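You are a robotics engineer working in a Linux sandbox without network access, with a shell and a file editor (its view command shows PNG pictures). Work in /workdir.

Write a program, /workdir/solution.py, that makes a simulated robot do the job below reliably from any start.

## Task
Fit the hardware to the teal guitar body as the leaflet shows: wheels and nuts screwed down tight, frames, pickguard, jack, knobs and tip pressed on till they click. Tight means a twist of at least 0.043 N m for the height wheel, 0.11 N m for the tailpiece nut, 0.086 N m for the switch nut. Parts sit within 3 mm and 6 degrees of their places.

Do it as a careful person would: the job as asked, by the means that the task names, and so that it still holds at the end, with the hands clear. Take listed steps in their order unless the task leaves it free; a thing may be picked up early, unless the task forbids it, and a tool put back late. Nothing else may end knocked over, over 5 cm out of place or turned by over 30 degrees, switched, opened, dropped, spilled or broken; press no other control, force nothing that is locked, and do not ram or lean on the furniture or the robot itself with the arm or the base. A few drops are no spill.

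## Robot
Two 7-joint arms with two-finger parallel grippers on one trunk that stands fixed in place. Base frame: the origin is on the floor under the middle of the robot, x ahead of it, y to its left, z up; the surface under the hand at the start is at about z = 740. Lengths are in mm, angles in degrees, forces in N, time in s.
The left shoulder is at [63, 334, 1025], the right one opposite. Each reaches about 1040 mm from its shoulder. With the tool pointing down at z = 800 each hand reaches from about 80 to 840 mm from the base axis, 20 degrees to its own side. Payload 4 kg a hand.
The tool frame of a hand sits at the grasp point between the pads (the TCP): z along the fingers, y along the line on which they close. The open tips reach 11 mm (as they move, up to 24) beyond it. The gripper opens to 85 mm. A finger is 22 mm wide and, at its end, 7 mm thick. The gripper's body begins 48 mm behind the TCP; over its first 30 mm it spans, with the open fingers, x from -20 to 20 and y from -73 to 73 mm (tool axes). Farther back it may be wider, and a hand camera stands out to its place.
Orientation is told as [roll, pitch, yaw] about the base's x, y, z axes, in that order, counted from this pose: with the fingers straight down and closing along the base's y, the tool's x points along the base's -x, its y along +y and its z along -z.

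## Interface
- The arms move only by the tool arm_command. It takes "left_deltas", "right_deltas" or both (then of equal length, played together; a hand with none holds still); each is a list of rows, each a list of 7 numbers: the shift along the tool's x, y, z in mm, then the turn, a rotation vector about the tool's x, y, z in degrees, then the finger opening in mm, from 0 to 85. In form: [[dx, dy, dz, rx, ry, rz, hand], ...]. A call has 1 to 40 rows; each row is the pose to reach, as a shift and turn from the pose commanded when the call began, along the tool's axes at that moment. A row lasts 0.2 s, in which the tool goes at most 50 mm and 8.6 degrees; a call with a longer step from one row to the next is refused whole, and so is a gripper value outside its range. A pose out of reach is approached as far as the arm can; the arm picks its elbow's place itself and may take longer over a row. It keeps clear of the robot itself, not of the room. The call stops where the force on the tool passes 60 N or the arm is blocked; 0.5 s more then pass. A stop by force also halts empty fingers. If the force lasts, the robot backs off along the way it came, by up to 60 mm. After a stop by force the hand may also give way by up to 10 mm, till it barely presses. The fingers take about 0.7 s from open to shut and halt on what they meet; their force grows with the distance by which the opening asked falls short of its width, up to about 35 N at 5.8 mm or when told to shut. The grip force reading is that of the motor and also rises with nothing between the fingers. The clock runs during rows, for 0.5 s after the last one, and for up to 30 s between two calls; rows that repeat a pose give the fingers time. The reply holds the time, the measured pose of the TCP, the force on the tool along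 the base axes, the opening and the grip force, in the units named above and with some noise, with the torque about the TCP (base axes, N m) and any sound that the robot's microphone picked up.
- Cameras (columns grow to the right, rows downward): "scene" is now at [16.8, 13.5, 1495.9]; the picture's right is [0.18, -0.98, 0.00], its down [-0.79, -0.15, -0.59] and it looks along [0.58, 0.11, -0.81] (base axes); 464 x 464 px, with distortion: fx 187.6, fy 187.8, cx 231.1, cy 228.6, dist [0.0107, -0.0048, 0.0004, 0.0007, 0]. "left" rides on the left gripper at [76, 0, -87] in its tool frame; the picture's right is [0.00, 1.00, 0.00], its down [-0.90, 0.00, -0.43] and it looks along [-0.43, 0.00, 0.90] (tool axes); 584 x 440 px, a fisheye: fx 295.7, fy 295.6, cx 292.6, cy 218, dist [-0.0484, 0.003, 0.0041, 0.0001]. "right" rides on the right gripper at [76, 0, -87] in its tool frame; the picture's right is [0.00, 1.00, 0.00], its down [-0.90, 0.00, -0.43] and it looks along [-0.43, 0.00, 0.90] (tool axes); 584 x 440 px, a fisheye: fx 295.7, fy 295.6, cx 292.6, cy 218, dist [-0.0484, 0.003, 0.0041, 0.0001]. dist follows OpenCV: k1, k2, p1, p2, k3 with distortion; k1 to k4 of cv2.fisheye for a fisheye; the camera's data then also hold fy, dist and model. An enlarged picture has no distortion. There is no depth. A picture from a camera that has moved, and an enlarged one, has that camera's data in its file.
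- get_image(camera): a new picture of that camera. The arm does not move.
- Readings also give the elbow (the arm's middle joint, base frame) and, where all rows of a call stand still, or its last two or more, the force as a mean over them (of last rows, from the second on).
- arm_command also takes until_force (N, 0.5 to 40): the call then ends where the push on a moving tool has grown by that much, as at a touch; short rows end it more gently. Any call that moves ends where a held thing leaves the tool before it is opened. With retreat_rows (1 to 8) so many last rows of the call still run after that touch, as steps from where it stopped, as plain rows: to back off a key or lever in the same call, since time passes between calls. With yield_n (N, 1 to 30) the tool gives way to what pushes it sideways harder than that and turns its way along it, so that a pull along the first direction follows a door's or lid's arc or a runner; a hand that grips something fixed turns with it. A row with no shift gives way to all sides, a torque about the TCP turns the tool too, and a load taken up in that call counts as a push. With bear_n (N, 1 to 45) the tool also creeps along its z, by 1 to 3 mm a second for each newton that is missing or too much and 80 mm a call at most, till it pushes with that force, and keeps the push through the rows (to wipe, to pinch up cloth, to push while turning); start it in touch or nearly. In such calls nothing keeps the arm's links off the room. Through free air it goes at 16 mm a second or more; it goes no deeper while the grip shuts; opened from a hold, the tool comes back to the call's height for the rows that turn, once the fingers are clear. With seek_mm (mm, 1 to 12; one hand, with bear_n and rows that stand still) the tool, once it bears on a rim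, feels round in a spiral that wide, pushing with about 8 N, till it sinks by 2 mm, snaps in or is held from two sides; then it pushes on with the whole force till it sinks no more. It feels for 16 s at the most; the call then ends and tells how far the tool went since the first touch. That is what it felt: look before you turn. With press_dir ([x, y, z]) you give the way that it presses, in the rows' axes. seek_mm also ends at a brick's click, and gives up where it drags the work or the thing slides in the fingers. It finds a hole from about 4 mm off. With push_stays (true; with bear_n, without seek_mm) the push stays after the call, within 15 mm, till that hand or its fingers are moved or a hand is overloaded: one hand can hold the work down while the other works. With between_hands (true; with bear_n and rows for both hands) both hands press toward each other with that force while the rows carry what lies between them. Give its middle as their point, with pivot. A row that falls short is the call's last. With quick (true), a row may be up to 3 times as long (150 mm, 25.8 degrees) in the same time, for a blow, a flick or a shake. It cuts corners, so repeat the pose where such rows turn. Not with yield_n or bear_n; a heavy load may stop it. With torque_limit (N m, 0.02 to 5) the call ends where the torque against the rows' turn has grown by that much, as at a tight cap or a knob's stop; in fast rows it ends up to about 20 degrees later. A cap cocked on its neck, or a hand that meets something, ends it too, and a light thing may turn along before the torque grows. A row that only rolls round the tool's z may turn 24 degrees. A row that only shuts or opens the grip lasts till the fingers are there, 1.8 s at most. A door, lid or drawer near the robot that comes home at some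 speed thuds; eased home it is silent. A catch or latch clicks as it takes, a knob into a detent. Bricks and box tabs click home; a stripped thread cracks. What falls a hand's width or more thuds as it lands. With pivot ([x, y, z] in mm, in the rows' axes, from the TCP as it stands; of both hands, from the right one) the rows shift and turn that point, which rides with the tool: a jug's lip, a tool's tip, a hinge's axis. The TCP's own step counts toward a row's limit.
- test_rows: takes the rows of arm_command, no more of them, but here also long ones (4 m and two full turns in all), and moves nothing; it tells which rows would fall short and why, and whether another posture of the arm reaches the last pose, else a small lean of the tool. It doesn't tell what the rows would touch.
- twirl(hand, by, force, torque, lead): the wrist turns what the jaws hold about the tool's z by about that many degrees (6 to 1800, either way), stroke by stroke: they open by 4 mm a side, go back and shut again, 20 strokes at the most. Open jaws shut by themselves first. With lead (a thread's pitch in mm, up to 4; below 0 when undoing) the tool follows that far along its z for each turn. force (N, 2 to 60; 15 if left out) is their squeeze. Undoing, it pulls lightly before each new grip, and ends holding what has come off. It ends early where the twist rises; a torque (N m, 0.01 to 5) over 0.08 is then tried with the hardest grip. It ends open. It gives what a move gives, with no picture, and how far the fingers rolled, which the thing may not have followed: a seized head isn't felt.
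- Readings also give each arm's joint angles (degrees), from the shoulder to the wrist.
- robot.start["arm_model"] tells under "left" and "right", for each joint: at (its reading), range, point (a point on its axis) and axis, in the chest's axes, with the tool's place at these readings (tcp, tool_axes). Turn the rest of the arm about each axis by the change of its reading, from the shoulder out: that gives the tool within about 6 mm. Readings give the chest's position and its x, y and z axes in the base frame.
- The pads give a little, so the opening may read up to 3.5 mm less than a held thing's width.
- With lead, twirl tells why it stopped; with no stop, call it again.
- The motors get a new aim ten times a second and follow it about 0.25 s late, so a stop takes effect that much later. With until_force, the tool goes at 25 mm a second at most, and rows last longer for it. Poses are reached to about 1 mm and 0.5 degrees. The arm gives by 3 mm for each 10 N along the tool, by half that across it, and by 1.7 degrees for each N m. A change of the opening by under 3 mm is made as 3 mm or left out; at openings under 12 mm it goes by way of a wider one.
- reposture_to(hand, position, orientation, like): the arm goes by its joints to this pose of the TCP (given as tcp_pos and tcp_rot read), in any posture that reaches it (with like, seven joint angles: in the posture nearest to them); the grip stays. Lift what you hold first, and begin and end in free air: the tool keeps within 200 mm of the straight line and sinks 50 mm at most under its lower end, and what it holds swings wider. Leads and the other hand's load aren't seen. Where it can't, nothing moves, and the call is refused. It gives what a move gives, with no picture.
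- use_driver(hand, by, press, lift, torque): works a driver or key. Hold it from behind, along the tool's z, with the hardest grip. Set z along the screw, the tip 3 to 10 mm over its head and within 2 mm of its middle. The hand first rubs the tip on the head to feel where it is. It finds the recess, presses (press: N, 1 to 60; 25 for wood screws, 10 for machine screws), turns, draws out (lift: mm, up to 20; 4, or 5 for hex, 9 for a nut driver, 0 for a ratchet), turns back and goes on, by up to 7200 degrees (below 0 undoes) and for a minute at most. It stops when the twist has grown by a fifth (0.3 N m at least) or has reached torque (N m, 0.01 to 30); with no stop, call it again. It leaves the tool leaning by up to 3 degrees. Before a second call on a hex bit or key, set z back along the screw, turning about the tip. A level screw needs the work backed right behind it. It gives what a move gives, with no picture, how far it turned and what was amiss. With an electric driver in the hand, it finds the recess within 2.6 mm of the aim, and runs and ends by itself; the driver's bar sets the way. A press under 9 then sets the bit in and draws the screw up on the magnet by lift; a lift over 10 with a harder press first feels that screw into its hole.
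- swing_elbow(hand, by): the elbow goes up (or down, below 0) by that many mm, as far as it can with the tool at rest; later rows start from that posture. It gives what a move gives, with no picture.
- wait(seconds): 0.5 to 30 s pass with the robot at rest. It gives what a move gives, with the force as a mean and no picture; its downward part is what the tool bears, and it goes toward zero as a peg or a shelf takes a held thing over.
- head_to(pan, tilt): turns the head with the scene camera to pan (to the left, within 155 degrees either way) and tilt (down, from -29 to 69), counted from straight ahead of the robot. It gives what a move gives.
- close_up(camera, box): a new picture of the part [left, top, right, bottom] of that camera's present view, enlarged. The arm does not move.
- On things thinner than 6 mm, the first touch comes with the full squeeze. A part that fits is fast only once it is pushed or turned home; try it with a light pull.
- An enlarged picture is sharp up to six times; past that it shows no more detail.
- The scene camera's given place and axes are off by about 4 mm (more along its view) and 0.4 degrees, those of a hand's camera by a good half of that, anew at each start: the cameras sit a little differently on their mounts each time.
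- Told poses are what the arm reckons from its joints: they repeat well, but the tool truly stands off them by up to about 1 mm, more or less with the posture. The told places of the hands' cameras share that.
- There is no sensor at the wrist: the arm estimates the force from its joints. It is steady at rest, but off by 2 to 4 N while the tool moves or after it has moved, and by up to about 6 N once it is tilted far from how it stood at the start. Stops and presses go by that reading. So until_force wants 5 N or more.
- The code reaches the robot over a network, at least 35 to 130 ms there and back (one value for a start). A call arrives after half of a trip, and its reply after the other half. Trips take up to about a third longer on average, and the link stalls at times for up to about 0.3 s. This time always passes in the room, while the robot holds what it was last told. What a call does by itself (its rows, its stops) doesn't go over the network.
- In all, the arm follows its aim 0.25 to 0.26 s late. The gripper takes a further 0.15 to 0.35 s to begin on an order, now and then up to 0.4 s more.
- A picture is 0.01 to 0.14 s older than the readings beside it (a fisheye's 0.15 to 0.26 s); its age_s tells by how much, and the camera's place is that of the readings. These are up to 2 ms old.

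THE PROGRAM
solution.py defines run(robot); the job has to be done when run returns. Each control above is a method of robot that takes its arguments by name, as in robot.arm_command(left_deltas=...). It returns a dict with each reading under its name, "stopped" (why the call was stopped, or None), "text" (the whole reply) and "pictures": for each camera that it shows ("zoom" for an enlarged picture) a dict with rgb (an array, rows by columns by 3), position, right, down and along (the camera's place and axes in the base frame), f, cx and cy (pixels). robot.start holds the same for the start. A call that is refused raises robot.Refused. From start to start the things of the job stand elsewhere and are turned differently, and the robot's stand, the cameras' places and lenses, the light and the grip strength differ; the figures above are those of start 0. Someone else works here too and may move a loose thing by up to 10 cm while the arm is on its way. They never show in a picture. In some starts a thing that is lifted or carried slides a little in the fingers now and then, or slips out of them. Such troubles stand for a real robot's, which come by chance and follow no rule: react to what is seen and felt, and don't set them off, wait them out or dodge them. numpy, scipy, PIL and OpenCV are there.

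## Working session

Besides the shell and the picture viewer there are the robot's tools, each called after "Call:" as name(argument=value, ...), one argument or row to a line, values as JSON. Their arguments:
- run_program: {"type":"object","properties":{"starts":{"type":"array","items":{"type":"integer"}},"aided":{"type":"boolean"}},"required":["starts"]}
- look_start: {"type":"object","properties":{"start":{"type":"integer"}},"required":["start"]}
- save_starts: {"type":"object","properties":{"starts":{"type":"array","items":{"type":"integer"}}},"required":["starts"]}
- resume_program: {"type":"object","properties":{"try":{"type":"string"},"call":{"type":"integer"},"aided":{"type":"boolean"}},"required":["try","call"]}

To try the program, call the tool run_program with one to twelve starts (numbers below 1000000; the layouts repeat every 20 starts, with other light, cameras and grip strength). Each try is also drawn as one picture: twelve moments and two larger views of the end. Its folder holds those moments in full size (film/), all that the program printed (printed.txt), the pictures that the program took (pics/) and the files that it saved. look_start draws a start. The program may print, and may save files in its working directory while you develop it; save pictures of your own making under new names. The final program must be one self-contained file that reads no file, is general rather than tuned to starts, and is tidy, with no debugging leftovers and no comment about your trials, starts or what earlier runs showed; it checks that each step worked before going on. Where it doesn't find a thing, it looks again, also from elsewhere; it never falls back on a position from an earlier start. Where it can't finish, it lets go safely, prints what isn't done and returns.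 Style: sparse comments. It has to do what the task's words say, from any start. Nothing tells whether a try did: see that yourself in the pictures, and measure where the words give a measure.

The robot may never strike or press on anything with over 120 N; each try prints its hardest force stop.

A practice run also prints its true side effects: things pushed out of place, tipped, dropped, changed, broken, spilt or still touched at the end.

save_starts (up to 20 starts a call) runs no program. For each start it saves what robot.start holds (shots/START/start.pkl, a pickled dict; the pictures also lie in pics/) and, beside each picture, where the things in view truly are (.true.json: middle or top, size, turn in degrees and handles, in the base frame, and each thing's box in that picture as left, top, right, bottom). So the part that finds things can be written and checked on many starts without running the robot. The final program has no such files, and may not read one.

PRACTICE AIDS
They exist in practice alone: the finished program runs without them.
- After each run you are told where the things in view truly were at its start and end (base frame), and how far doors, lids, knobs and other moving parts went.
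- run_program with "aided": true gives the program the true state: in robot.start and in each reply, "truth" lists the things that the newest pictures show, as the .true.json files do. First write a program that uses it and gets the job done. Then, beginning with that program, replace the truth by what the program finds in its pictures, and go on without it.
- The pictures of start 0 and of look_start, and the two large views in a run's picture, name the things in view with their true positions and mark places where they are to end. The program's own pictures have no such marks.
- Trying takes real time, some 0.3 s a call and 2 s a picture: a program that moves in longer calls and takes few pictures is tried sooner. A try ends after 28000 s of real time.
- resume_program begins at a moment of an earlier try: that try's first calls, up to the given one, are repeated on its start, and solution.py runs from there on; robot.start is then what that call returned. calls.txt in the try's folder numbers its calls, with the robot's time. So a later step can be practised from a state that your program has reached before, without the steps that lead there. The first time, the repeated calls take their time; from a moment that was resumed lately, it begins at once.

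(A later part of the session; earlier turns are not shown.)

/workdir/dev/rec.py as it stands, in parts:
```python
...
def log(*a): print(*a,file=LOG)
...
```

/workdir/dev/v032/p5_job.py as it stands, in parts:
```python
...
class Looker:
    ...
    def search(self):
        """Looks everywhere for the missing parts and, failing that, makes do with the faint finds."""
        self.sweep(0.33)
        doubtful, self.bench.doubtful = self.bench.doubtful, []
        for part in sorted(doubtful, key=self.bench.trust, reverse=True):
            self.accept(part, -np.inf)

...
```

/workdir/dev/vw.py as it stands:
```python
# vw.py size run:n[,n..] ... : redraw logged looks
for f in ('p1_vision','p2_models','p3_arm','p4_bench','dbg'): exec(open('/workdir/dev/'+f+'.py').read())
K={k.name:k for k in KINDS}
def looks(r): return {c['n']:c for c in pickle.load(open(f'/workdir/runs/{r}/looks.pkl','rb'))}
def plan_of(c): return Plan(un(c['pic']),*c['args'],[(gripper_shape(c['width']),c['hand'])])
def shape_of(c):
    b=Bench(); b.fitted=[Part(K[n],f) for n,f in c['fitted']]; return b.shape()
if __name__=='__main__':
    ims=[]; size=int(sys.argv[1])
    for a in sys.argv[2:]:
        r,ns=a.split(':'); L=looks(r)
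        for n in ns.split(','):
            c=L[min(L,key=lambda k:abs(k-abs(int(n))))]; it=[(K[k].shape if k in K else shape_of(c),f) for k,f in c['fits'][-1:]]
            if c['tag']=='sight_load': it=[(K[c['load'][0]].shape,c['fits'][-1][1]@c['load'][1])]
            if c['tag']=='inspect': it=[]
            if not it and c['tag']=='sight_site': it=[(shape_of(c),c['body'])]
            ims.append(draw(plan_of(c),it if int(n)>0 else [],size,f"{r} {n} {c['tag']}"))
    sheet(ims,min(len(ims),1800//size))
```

Call:
run_program(
  starts=[144,145,147],
  aided=true,
)

```text
start 144: the program ran to its end; ended at 372 s after 292 calls; force stops 0; side effects: none; picture: runs/037_start144/film.png
truly, at the start (base frame, mm): cream pickup middle [534.0, -241.0, 753.0], turned -105.0 degrees; black pickup middle [352.0, -306.0, 753.0], turned -90.0 degrees; guitar bridge middle [756.0, 437.0, 747.0], turned -98.0 degrees; tailpiece middle [514.0, 571.0, 748.0], turned 143.0 degrees; control plate middle [616.0, 451.0, 753.0], turned -92.0 degrees; switch ring middle [667.0, -321.0, 753.0], turned -68.0 degrees; pickup frame middle [399.0, -214.0, 744.0], turned 123.0 degrees; pickup frame middle [821.0, -224.0, 744.0], turned -73.0 degrees; height wheel middle [717.0, 386.0, 744.0], turned -73.0 degrees; tailpiece nut middle [347.0, 629.0, 747.0], turned 163.0 degrees; height wheel middle [541.0, 425.0, 744.0], turned -157.0 degrees; tailpiece nut middle [519.0, 487.0, 747.0], turned 101.0 degrees; gold dome knob middle [396.0, 487.0, 749.0], turned 138.0 degrees; gold dome knob middle [422.0, 578.0, 749.0], turned -155.0 degrees; gold dome knob middle [459.0, 404.0, 749.0], turned 133.0 degrees; gold dome knob middle [367.0, 440.0, 749.0], turned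 96.0 degrees
truly, at the end (base frame, mm): cream pickup middle [533.0, -242.0, 753.0], turned -105.0 degrees; black pickup middle [352.0, -306.0, 753.0], turned -90.0 degrees; guitar bridge middle [756.0, 437.0, 747.0], turned -98.0 degrees; tailpiece middle [514.0, 571.0, 748.0], turned 143.0 degrees; control plate middle [616.0, 451.0, 753.0], turned -92.0 degrees; switch ring middle [557.0, -183.0, 741.0], turned -57.0 degrees; pickup frame middle [399.0, -214.0, 744.0], turned 123.0 degrees; pickup frame middle [821.0, -224.0, 744.0], turned -73.0 degrees; height wheel middle [717.0, 386.0, 744.0], turned -73.0 degrees; tailpiece nut middle [347.0, 629.0, 747.0], turned 163.0 degrees; height wheel middle [541.0, 425.0, 744.0], turned -157.0 degrees; tailpiece nut middle [519.0, 487.0, 747.0], turned 101.0 degrees; gold dome knob middle [396.0, 487.0, 749.0], turned 138.0 degrees; gold dome knob middle [422.0, 578.0, 749.0], turned -155.0 degrees; gold dome knob middle [459.0, 404.0, 749.0], turned 133.0 degrees; gold dome knob middle [367.0, 440.0, 749.0], turned 96.0 degrees
mv1 p10 o8 d2 z-1.1>0.6 F1>5 w33,33,33
mv1 p20 o8 d2 z-0.7>0.8 F4>6 w33,33,33
mv3 p35 o12 d0 z-0.6>-0.4 F1>1 w33,33,33
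mv0 p20 o12 d0 z-0.4>2.1 F-0>4 w0,0,0
mv11 p35 o10 d2 z-0.7>0.7 F4>9 w33,33,33
mv0 p20 o10 d0 z-0.8>0.5 F-0>0 w33,33,33
mv0 p35 o8 d0 z0.4>2.1 F2>5 w33,33,33
mv0 p10 o12 d2 z-1.9>-0.2 F2>5 w33,33,33
mv1 p20 o10 d2 z-1.3>1.6 F1>6 w0,0,0
mv1 p10 o8 d0 z0.4>2.8 F2>7 w0,0,0
mv7 p10 o12 d0 z-0.2>0.3 F0>0 w32,32,32
mv1 p35 o10 d0 z0.4>2.6 F3>8 w0,0,0
mv9 p10 o10 d2 z-1.5>2.7 F3>3 w0,0,0
mv8 p35 o8 d2 z0.5>2.0 F4>11 w32,0,0
mv6 p20 o12 d2 z-2.0>1.8 F4>8 w0,0,0
mv10 p20 o8 d0 z0.1>1.4 F-0>3 w32,32,32
mv1 p35 o12 d2 z-1.5>-0.4 F1>4 w33,0,0
mv9 p10 o10 d0 z-0.4>0.4 F0>1 w33,33,33

start 145: the program ran to its end; ended at 343 s after 282 calls; force stops 0; side effects: none; picture: runs/037_start145/film.png
truly, at the start (base frame, mm): cream pickup middle [522.0, -189.0, 753.0], turned -27.0 degrees; black pickup middle [378.0, -188.0, 753.0], turned 128.0 degrees; guitar bridge middle [399.0, 473.0, 747.0], turned 173.0 degrees; tailpiece middle [441.0, 637.0, 748.0], turned 73.0 degrees; control plate middle [577.0, 449.0, 753.0], turned -92.0 degrees; switch ring middle [675.0, -329.0, 753.0], turned -81.0 degrees; pickup frame middle [748.0, -274.0, 744.0], turned -15.0 degrees; pickup frame middle [505.0, -315.0, 744.0], turned 100.0 degrees; height wheel middle [456.0, 579.0, 744.0], turned -81.0 degrees; tailpiece nut middle [745.0, 527.0, 747.0], turned -82.0 degrees; height wheel middle [637.0, 392.0, 744.0], turned 98.0 degrees; tailpiece nut middle [455.0, 423.0, 747.0], turned 141.0 degrees; gold dome knob middle [706.0, 328.0, 749.0], turned 173.0 degrees; gold dome knob middle [507.0, 507.0, 749.0], turned 55.0 degrees; gold dome knob middle [464.0, 511.0, 749.0], turned -89.0 degrees; gold dome knob middle [351.0, 479.0, 749.0], turned 44.0 degrees
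truly, at the end (base frame, mm): cream pickup middle [522.0, -189.0, 753.0], turned -27.0 degrees; black pickup middle [378.0, -188.0, 753.0], turned 128.0 degrees; guitar bridge middle [399.0, 473.0, 747.0], turned 173.0 degrees; tailpiece middle [441.0, 637.0, 748.0], turned 73.0 degrees; control plate middle [577.0, 449.0, 753.0], turned -92.0 degrees; switch ring middle [721.0, -190.0, 741.0], turned -70.0 degrees; pickup frame middle [743.0, -273.0, 744.0], turned -21.0 degrees; pickup frame middle [505.0, -315.0, 744.0], turned 100.0 degrees; height wheel middle [456.0, 579.0, 744.0], turned -81.0 degrees; tailpiece nut middle [745.0, 527.0, 747.0], turned -82.0 degrees; height wheel middle [637.0, 392.0, 744.0], turned 98.0 degrees; tailpiece nut middle [455.0, 423.0, 747.0], turned 141.0 degrees; gold dome knob middle [706.0, 328.0, 749.0], turned 173.0 degrees; gold dome knob middle [507.0, 507.0, 749.0], turned 55.0 degrees; gold dome knob middle [464.0, 511.0, 749.0], turned -89.0 degrees; gold dome knob middle [351.0, 479.0, 749.0], turned 44.0 degrees
mv1 p20 o12 d0 z-0.1>0.3 F1>-0 w0,0,0
mv1 p10 o10 d0 z0.1>0.2 F1>-0 w33,33,33
mv0 p35 o10 d2 z-0.9>0.6 F2>5 w33,0,0
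mv21 p35 o10 d0 z-0.1>2.8 F0>5 w0,0,0
mv11 p35 o12 d0 z0.3>1.5 F2>2 w0,0,0
mv15 p20 o8 d0 z-0.4>2.9 F0>4 w0,0,0
mv4 p20 o10 d2 z-1.3>2.4 F1>6 w0,0,0
mv11 p20 o8 d2 z-0.6>1.1 F3>5 w33,33,33
mv1 p10 o12 d0 z0.3>1.1 F0>3 w0,0,0
mv0 p10 o12 d2 z-1.9>1.9 F3>7 w0,0,0
mv6 p10 o10 d2 z-1.4>2.3 F1>6 w0,0,0
mv8 p20 o12 d2 z-1.8>1.5 F-0>1 w0,0,0
mv22 p35 o8 d2 z0.2>3.7 F4>8 w0,0,0
mv11 p10 o8 d2 z-1.1>0.5 F3>5 w33,33,33
mv1 p20 o10 d0 z0.6>2.5 F3>6 w0,0,0
mv6 p35 o12 d2 z-1.8>-0.6 F2>4 w33,33,33
mv1 p10 o8 d0 z-0.2>2.3 F0>4 w0,0,0
mv3 p35 o8 d0 z0.2>1.7 F1>3 w33,33,33

start 147: the program ran to its end; ended at 360 s after 279 calls; force stops 0; side effects: none; picture: runs/037_start147/film.png
truly, at the start (base frame, mm): cream pickup middle [543.0, -270.0, 753.0], turned -90.0 degrees; black pickup middle [418.0, -351.0, 753.0], turned -173.0 degrees; guitar bridge middle [637.0, 395.0, 747.0], turned -57.0 degrees; tailpiece middle [647.0, 493.0, 748.0], turned -16.0 degrees; control plate middle [748.0, 386.0, 753.0], turned -102.0 degrees; switch ring middle [718.0, -422.0, 753.0], turned -76.0 degrees; pickup frame middle [849.0, -385.0, 744.0], turned 12.0 degrees; pickup frame middle [573.0, -404.0, 744.0], turned 94.0 degrees; height wheel middle [436.0, 310.0, 744.0], turned 50.0 degrees; tailpiece nut middle [506.0, 466.0, 747.0], turned 33.0 degrees; height wheel middle [511.0, 510.0, 744.0], turned -153.0 degrees; tailpiece nut middle [573.0, 503.0, 747.0], turned -166.0 degrees; gold dome knob middle [479.0, 381.0, 749.0], turned -29.0 degrees; gold dome knob middle [403.0, 258.0, 749.0], turned 60.0 degrees; gold dome knob middle [662.0, 295.0, 749.0], turned -88.0 degrees; gold dome knob middle [557.0, 315.0, 749.0], turned -134.0 degrees
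truly, at the end (base frame, mm): cream pickup middle [534.0, -246.0, 753.0], turned -84.0 degrees; black pickup middle [418.0, -351.0, 753.0], turned -173.0 degrees; guitar bridge middle [637.0, 395.0, 747.0], turned -57.0 degrees; tailpiece middle [647.0, 493.0, 748.0], turned -16.0 degrees; control plate middle [748.0, 386.0, 753.0], turned -102.0 degrees; switch ring middle [598.0, -242.0, 741.0], turned -82.0 degrees; pickup frame middle [849.0, -385.0, 744.0], turned 12.0 degrees; pickup frame middle [580.0, -287.0, 744.0], turned 95.0 degrees; height wheel middle [436.0, 310.0, 744.0], turned 50.0 degrees; tailpiece nut middle [506.0, 466.0, 747.0], turned 33.0 degrees; height wheel middle [511.0, 510.0, 744.0], turned -153.0 degrees; tailpiece nut middle [573.0, 503.0, 747.0], turned -166.0 degrees; gold dome knob middle [479.0, 381.0, 749.0], turned -29.0 degrees; gold dome knob middle [403.0, 258.0, 749.0], turned 60.0 degrees; gold dome knob middle [662.0, 295.0, 749.0], turned -88.0 degrees; gold dome knob middle [557.0, 315.0, 749.0], turned -134.0 degrees
mv0 p20 o8 d0 z-0.1>1.3 F1>3 w32,32,32
mv2 p20 o10 d0 z-0.2>0.9 F1>3 w0,0,0
mv1 p20 o12 d0 z0.1>1.6 F0>4 w0,0,0
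mv3 p35 o10 d0 z0.5>3.0 F2>2 w0,0,0
mv5 p20 o12 d2 z-1.5>2.0 F1>6 w0,0,0
mv8 p10 o8 d2 z0.4>0.5 F4>7 w33,33,33
mv1 p35 o8 d2 z0.5>3.9 F7>12 w0,0,0
mv8 p35 o12 d0 z-0.4>0.1 F3>3 w32,32,32
mv0 p20 o8 d2 z0.3>3.3 F6>9 w0,0,0
mv3 p10 o10 d0 z5.0>2.3 F14>5 w0,0,0
mv10 p10 o8 d0 z5.4>8.6 F11>14 w0,0,0
mv17 p35 o10 d2 z6.6>2.4 F19>10 w0,0,0
mv8 p20 o10 d2 z-1.3>3.3 F3>9 w4,4,4
mv24 p10 o10 d2 z5.9>2.0 F13>7 w0,0,0
mv3 p10 o12 d2 z3.4>6.5 F10>13 w4,4,4
mv22 p35 o12 d2 z-1.8>-0.4 F2>4 w37,4,4
mv19 p10 o12 d0 z5.3>8.4 F9>2 w0,0,0
mv14 p35 o8 d0 z3.2>4.3 F7>10 w5,5,5
```

```bash
cd /workdir/dev; python3 - <<'EOF'
import glob,re
n=0;tot=0
for d in sorted(glob.glob('/workdir/runs/0[23]*')):
    r=int(d.split('/')[-1][:3])
    if r>=33: continue
    try: L=open(d+'/log.txt').read().split('\n')
    except: continue
    picks=sum(l.startswith('> pick') for l in L); tot+=picks
    out=[]
    for i,l in enumerate(L):
        if l.startswith('!!') and 'slipped' in l:
            j=max(k for k in range(i) if L[k].startswith('  #')); 
            p=re.findall(r'[-\d.]+',L[j].split('>')[1])[:3]
            out.append(l.split()[1]+':'+re.search("the (.*) slipped",l)[1]+('(feel)' if 'until' in L[j] else '')+f' z{float(p[2]):.0f} y{float(p[1]):.0f}')
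    n+=len(out)
    if out: print(d.split('/')[-1],picks,out)
print(n,tot)
EOF
```

```text
023_start4 27 ['insert:knob z798 y412', 'insert:knob z798 y505']
023_start8 25 ['insert:jack z812 y-428', 'insert:knob z818 y241']
027_start111 22 ['insert:knob z838 y350']
027_start4 21 ['insert:knob z798 y437', 'insert:jack z863 y42', 'lay:pickup z804 y-211']
030_start118 25 ['insert:pickup frame z824 y-236', 'insert:control plate z830 y239', 'insert:switch nut z832 y-147']
030_start4 24 ['insert:knob z834 y364']
030_start8 28 ['pick:pickup z790 y-269', 'insert:pickguard z844 y-200', 'insert:knob z839 y228']
032_start118 21 ['pick:control plate z785 y346']
032_start127 27 ['insert:pickup frame z837 y-5', 'lay:pickup frame z843 y-144', 'insert:switch tip z798 y-302']
032_start129 25 ['insert:tailpiece nut z851 y222']
032_start131 25 ['lay:jack z810 y-148', 'insert:knob z830 y359']
032_start132 22 ['pick:bridge z778 y412', 'insert:control plate z848 y262']
24 939
```

```bash
cd /workdir/dev; python3 fl.py 034 | cut -c1-230
```

```text
141 bridge DROP#185 SW ?#231 SW SW SW SW lost#356
141 tailpiece nut DROP#414 ?#430 met#452 ?#459 ?#475 ?#480
142 height wheel DROP#159 SW ?#229 ?#247 noroom#267 noroom#268 noroom#268 lay
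142 pickguard DROP#520 SLIP#587 shut#606 shut#625 shut#644 SW shut#687
143 pickup frame ?#626 DROP#648 ?#663 SW SLIP#694 noroom#716 noroom#717 lay
143 switch ring DROP#1044 ?#1059 shut#1067 ?#1084 ?#1088 SW shut#1142
143 switch tip DROP#1197 SW SW short#1246 SW SW lost#1334
144 switch ring DROP#937 shut#958 shut#979 shut#1004 shut#1025 SW shut#1059
145 tailpiece nut ?#281 ?#287 SW ?#357 SW ?#425 ?#440 SW ?#501
145 jack DROP#730 ?#742 ?#745 SW ?#812 SW ?#872 SW ?#937
145 switch ring DROP#1203 shut#1221 shut#1239 shut#1258 SW shut#1311 SW lost#1356
146 pickup frame ?#515 SW ?#561 SW ?#603 SW ?#646 SW ?#685 SW ?#727
146 switch tip DROP#1198 noclick#1262 RES noclick#1277 RES noclick#1292 RES noclick#1307 RES noclick#1322
147 tailpiece nut lay SLIP#301 ?#317 DROP#327 SW SW SW nohand#442
147 switch ring DROP#992 shut#1011 met#1031 shut#1041 shut#1063 shut#1084
148 bridge DROP#213 SW SW SW SW nohand#346
148 knob DROP#964 ?#979 ?#982 SW ?#1052 SW ?#1120 SW ?#1188
148 switch ring DROP#1433 shut#1453 shut#1475 shut#1496 SW shut#1556 SW shut#1611
149 tailpiece DROP#127 SW ?#174 SW ?#229 SW ?#290 SW shut#357 SW lost#413
149 pickguard ?#795 ?#811 shut#820 SW shut#881 SW shut#938 ?#955
149 pickup frame ?#1025 ?#1043 ?#1048 shut#1057 SW SW lost#1143
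149 jack ?#1150 ?#1170 ?#1187 SW ?#1229 SW lay DROP#1263 SW ?#1321
149 switch ring DROP#1538 ?#1554 shut#1563 SW ?#1621 SW shut#1681 SW lost#1723
149 switch tip ?#1795 DROP#1806 SW SW SW SW lost#2005
150 tailpiece DROP#104 ?#121 met#129 ?#136 SW ?#193 SW ?#256
150 height wheel SW SW ?#409 SW SW ?#519 SW ?#585
150 pickup DROP#756 ?#773 ?#779 ?#785 SW ?#846 SW nohand#898
150 jack DROP#1011 SW SW shut#1094 SW ?#1153 ?#1169 ?#1185
{'tailpiece': (5, 2), 'tailpiece nut': (13, 3), 'pickup': (15, 1), 'pickguard': (6, 2), 'pickup frame': (11, 3), 'jack': (6, 3), 'control plate': (8, 0), 'knob': (26, 1), 'switch ring': (3, 6), 'switch tip': (2, 3), 'height wheel'
```

```bash
cd /workdir/dev; python3 vw.py 300 034_start148:-979,-1052 034_start145:-742,-812 034_start142:-229,-247 034_start146:-1245,-1270 034_start141:-430,-459 034_start145:-281,-357 034_start146:-515,-561 034_start150:-773,-846,-1153,-409
```

```text
(no output)
```

View /workdir/pics/t.png

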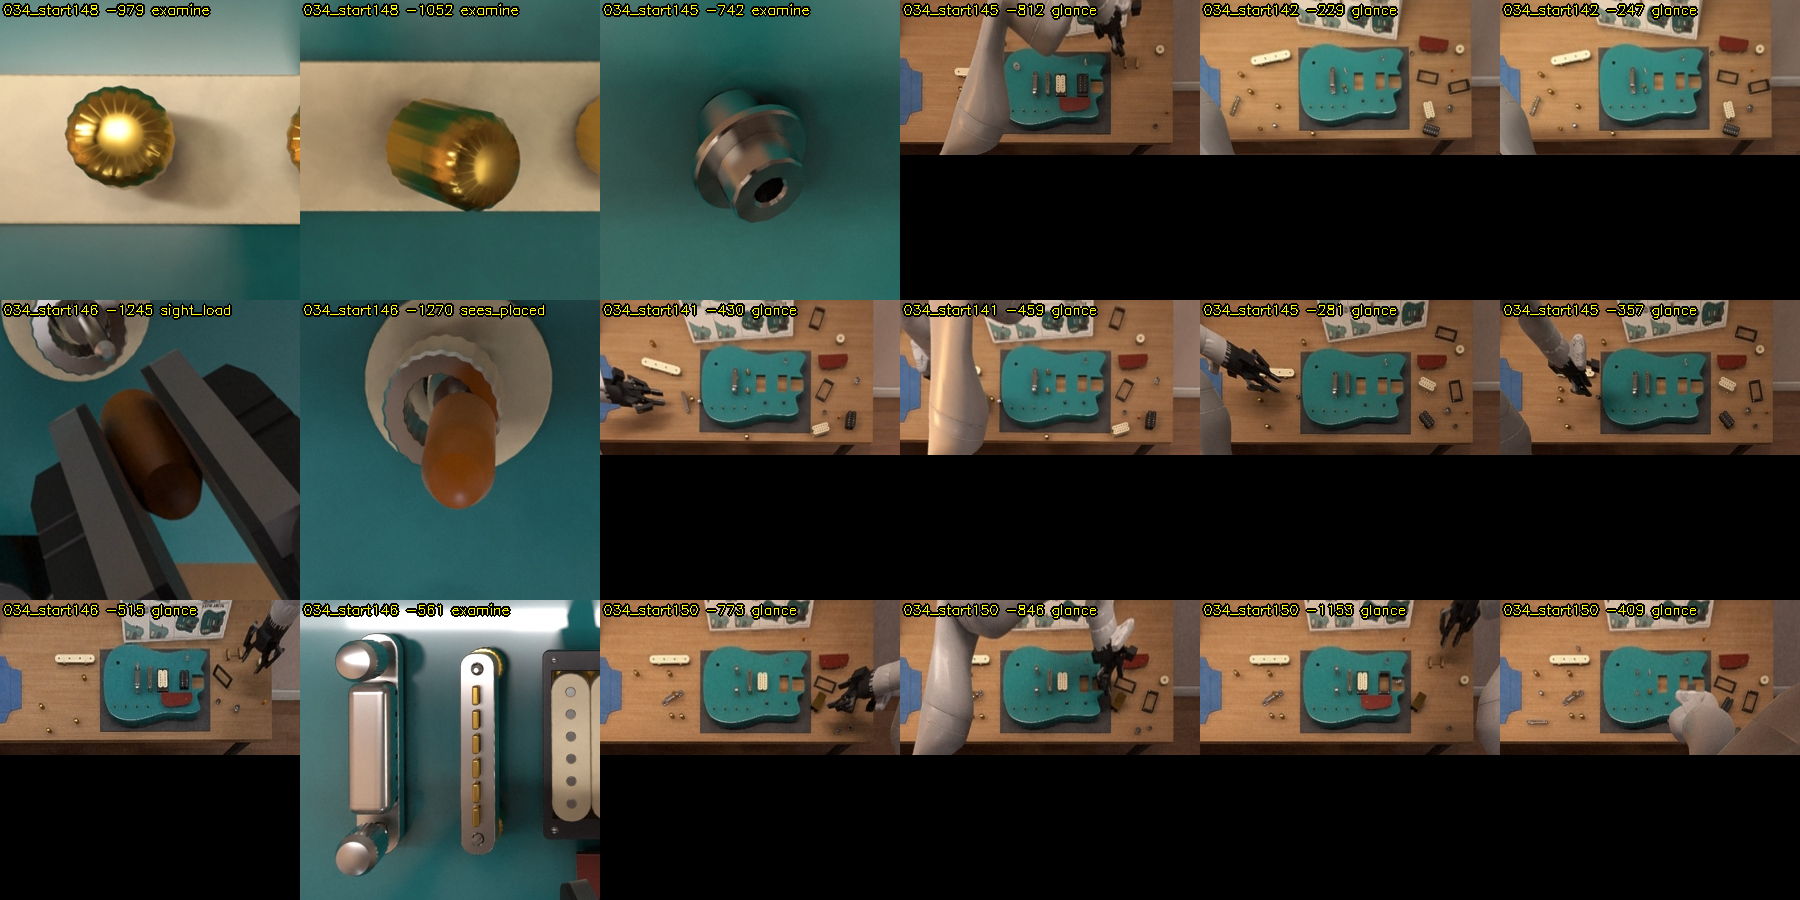

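```bash
cd /workdir/dev; cat ex.sh; ./ex.sh 034_start145 278 430 | cut -c1-200 | head -14; echo; ./ex.sh 034_start141 414 482 | cut -c1-200 | head -14; echo; ./ex.sh 034_start150 756 900 | cut -c1-200 | head -12; python3 vw.py 300 034_start145:282,288,358 034_start141:431,460,476 034_start150:774,780,847,1154 034_start142:230,248
```

```text
#!/bin/sh
# ex.sh run a b : examine results and events between calls
awk -v a=$2 -v b=$3 '/^  #/{n=substr($1,2)+0} (n>=a&&n<=b)' /workdir/runs/$1/log.txt | grep -E '^(!!|DROP|> (pick|lay|set_down))|EXAM.*-> [a-z]|LOOK.*examine.*fit' | sed -E 's/  */ /g; s/\[[0-9]+s\]//; s/ [a-z ]*@\([^)]*\) *$//; s/EXAM.*->/=/; s/tone \[[^]]*\] //; s/ LOOK//; s/examine //; s/Setback//;s/ where it had been seen//' | cut -c1-${4:-90} | tr '\n' '~' | sed 's/~ =/ =/g' | tr '~' '\n'
 282 taiut:0.63 taiut:0.63 fit 0.08 trust 0.55 nov 0.79 slant 180 = tailpiece nut[474.7 349.9 753.2]/180/-51
!! pick ('the tailpiece nut was not')
> pick left tailpiece nut[474.7 349.9 753.2]/180/-51
 288 taiut:0.60 taiut:0.54 fit 0.21 trust 0.33 nov 0.57 slant 90 = tailpiece nut[473.7 360.1 751.9]/90/11
!! pick ('the tailpiece nut was not')
 299 heiel:0.73 taiut:0.71 fit 0.43 trust 0.70 nov 0.75 slant 0 = height wheel[474.8 353.9 740. ]
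 300 taiut:0.59 taiut:0.59 fit 0.06 trust 0.43 nov 0.63 slant 90 = tailpiece nut[457.8 358.5 748.8]/90/-0
 302 taiut:0.61 taiut:0.61 fit 0.01 trust 0.09 nov 0.00 slant 0 = tailpiece nut[568.9 264.7 787. ]
 309 taiut:0.52 taiut:0.52 fit 0.05 trust 0.12 nov 0.05 slant 90 = tailpiece nut[533.4 -87.5 795.9]/90/-103
 310 taiut:0.52 taiut:0.51 fit 0.05 trust 0.17 nov 0.23 slant 90 = tailpiece nut[ 395.1 -272.3 748.8]/90/72
 312 taiut:0.61 taiut:0.37 fit 0.16 trust 0.21 nov 0.00 slant 90 = tailpiece nut[ 277. -154.3 748.8]/90/138
 313 taiut:0.63 taiut:0.63 fit 0.06 trust 0.17 nov 0.00 slant 90 = tailpiece nut[ 283.9 -125.1 748.8]/90/-42
 318 taiut:0.55 taiut:0.54 fit 0.07 trust 0.07 nov 0.00 slant 90 = tailpiece nut[ 695.8 -350.1 748.9]/90/-131
 319 taiut:0.53 taiut:0.53 fit 0.06 trust 0.08 nov 0.00 slant 90 = tailpiece nut[ 660.8 -302.2 748.8]/90/31

DROP tailpiece nut[496.5 367.4 800.3] rel [-52. 236. 13.]
!! insert ('dropped')
 425 taiut:0.58 taiut:0.57 fit 0.01 trust 0.51 nov 1.00 slant 90 = tailpiece nut[468.9 399.7 748.9]/90/17
 426 taiut:0.60 taiut:0.59 fit 0.00 trust 0.53 nov 1.00 slant 90 = tailpiece nut[499. 395. 748.8]/90/-165
> pick left tailpiece nut[499. 395. 748.8]/90/-165
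 431 taiut:0.33 taiut:0.32 fit 0.04 trust 0.44 nov 1.00 slant 90 = tailpiece nut[491. 394.1 748.8]/90/-165
!! pick ('the tailpiece nut was not')
 444 taiut:0.69 taiut:0.69 fit 0.00 trust 0.46 nov 1.00 slant 90 = tailpiece nut[489.7 405.1 748.9]/90/15
 445 taiut:0.68 taiut:0.66 fit 0.01 trust 0.57 nov 1.00 slant 90 = tailpiece nut[477.8 402. 748.8]/90/15
> pick left tailpiece nut[477.8 402. 748.8]/90/15
 450 taiut:0.40 taiut:0.40 fit 0.08 trust 0.52 nov 1.00 slant 90 = tailpiece nut[476.8 401.3 748.8]/90/15
!! pick ('the fingers met something beside the tailpiece nut')
> pick left tailpiece nut[476.8 401.3 748.8]/90/15
 460 taiut:0.37 taiut:0.36 fit 0.03 trust 0.46 nov 1.00 slant 90 = tailpiece nut[468.3 400.7 748.8]/90/15

DROP pickup[ 525.3 -153.3 806.1] rel [ -24. -185. 19.]
!! insert ('dropped')
 768 picup:0.79 picup:0.79 fit 0.23 trust 0.63 nov 0.90 slant 176 = pickup[ 496.7 -249.9 770.7]/180/-30
> pick right pickup[ 496.7 -249.9 770.7]/180/-30
 774 picup:0.73 picup:0.72 fit 0.23 trust 0.69 nov 0.96 slant 66 = pickup[ 489.3 -259. 747.3]/90/150
!! pick ('the pickup was not')
> pick right pickup[ 489.3 -259. 747.3]/90/150
 780 picup:0.81 picup:0.81 fit 0.23 trust 0.60 nov 0.90 slant 177 = pickup[ 494.7 -250.4 767.1]/180/150
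!! pick ('the pickup was not')
> pick right pickup[ 494.7 -250.4 767.1]/180/150
 786 picup:0.75 picup:0.75 fit 0.21 trust 0.44 nov 1.00 slant 72 = pickup[ 487.9 -261.3 748.5]/90/147
!! pick ('the pickup was not')
```

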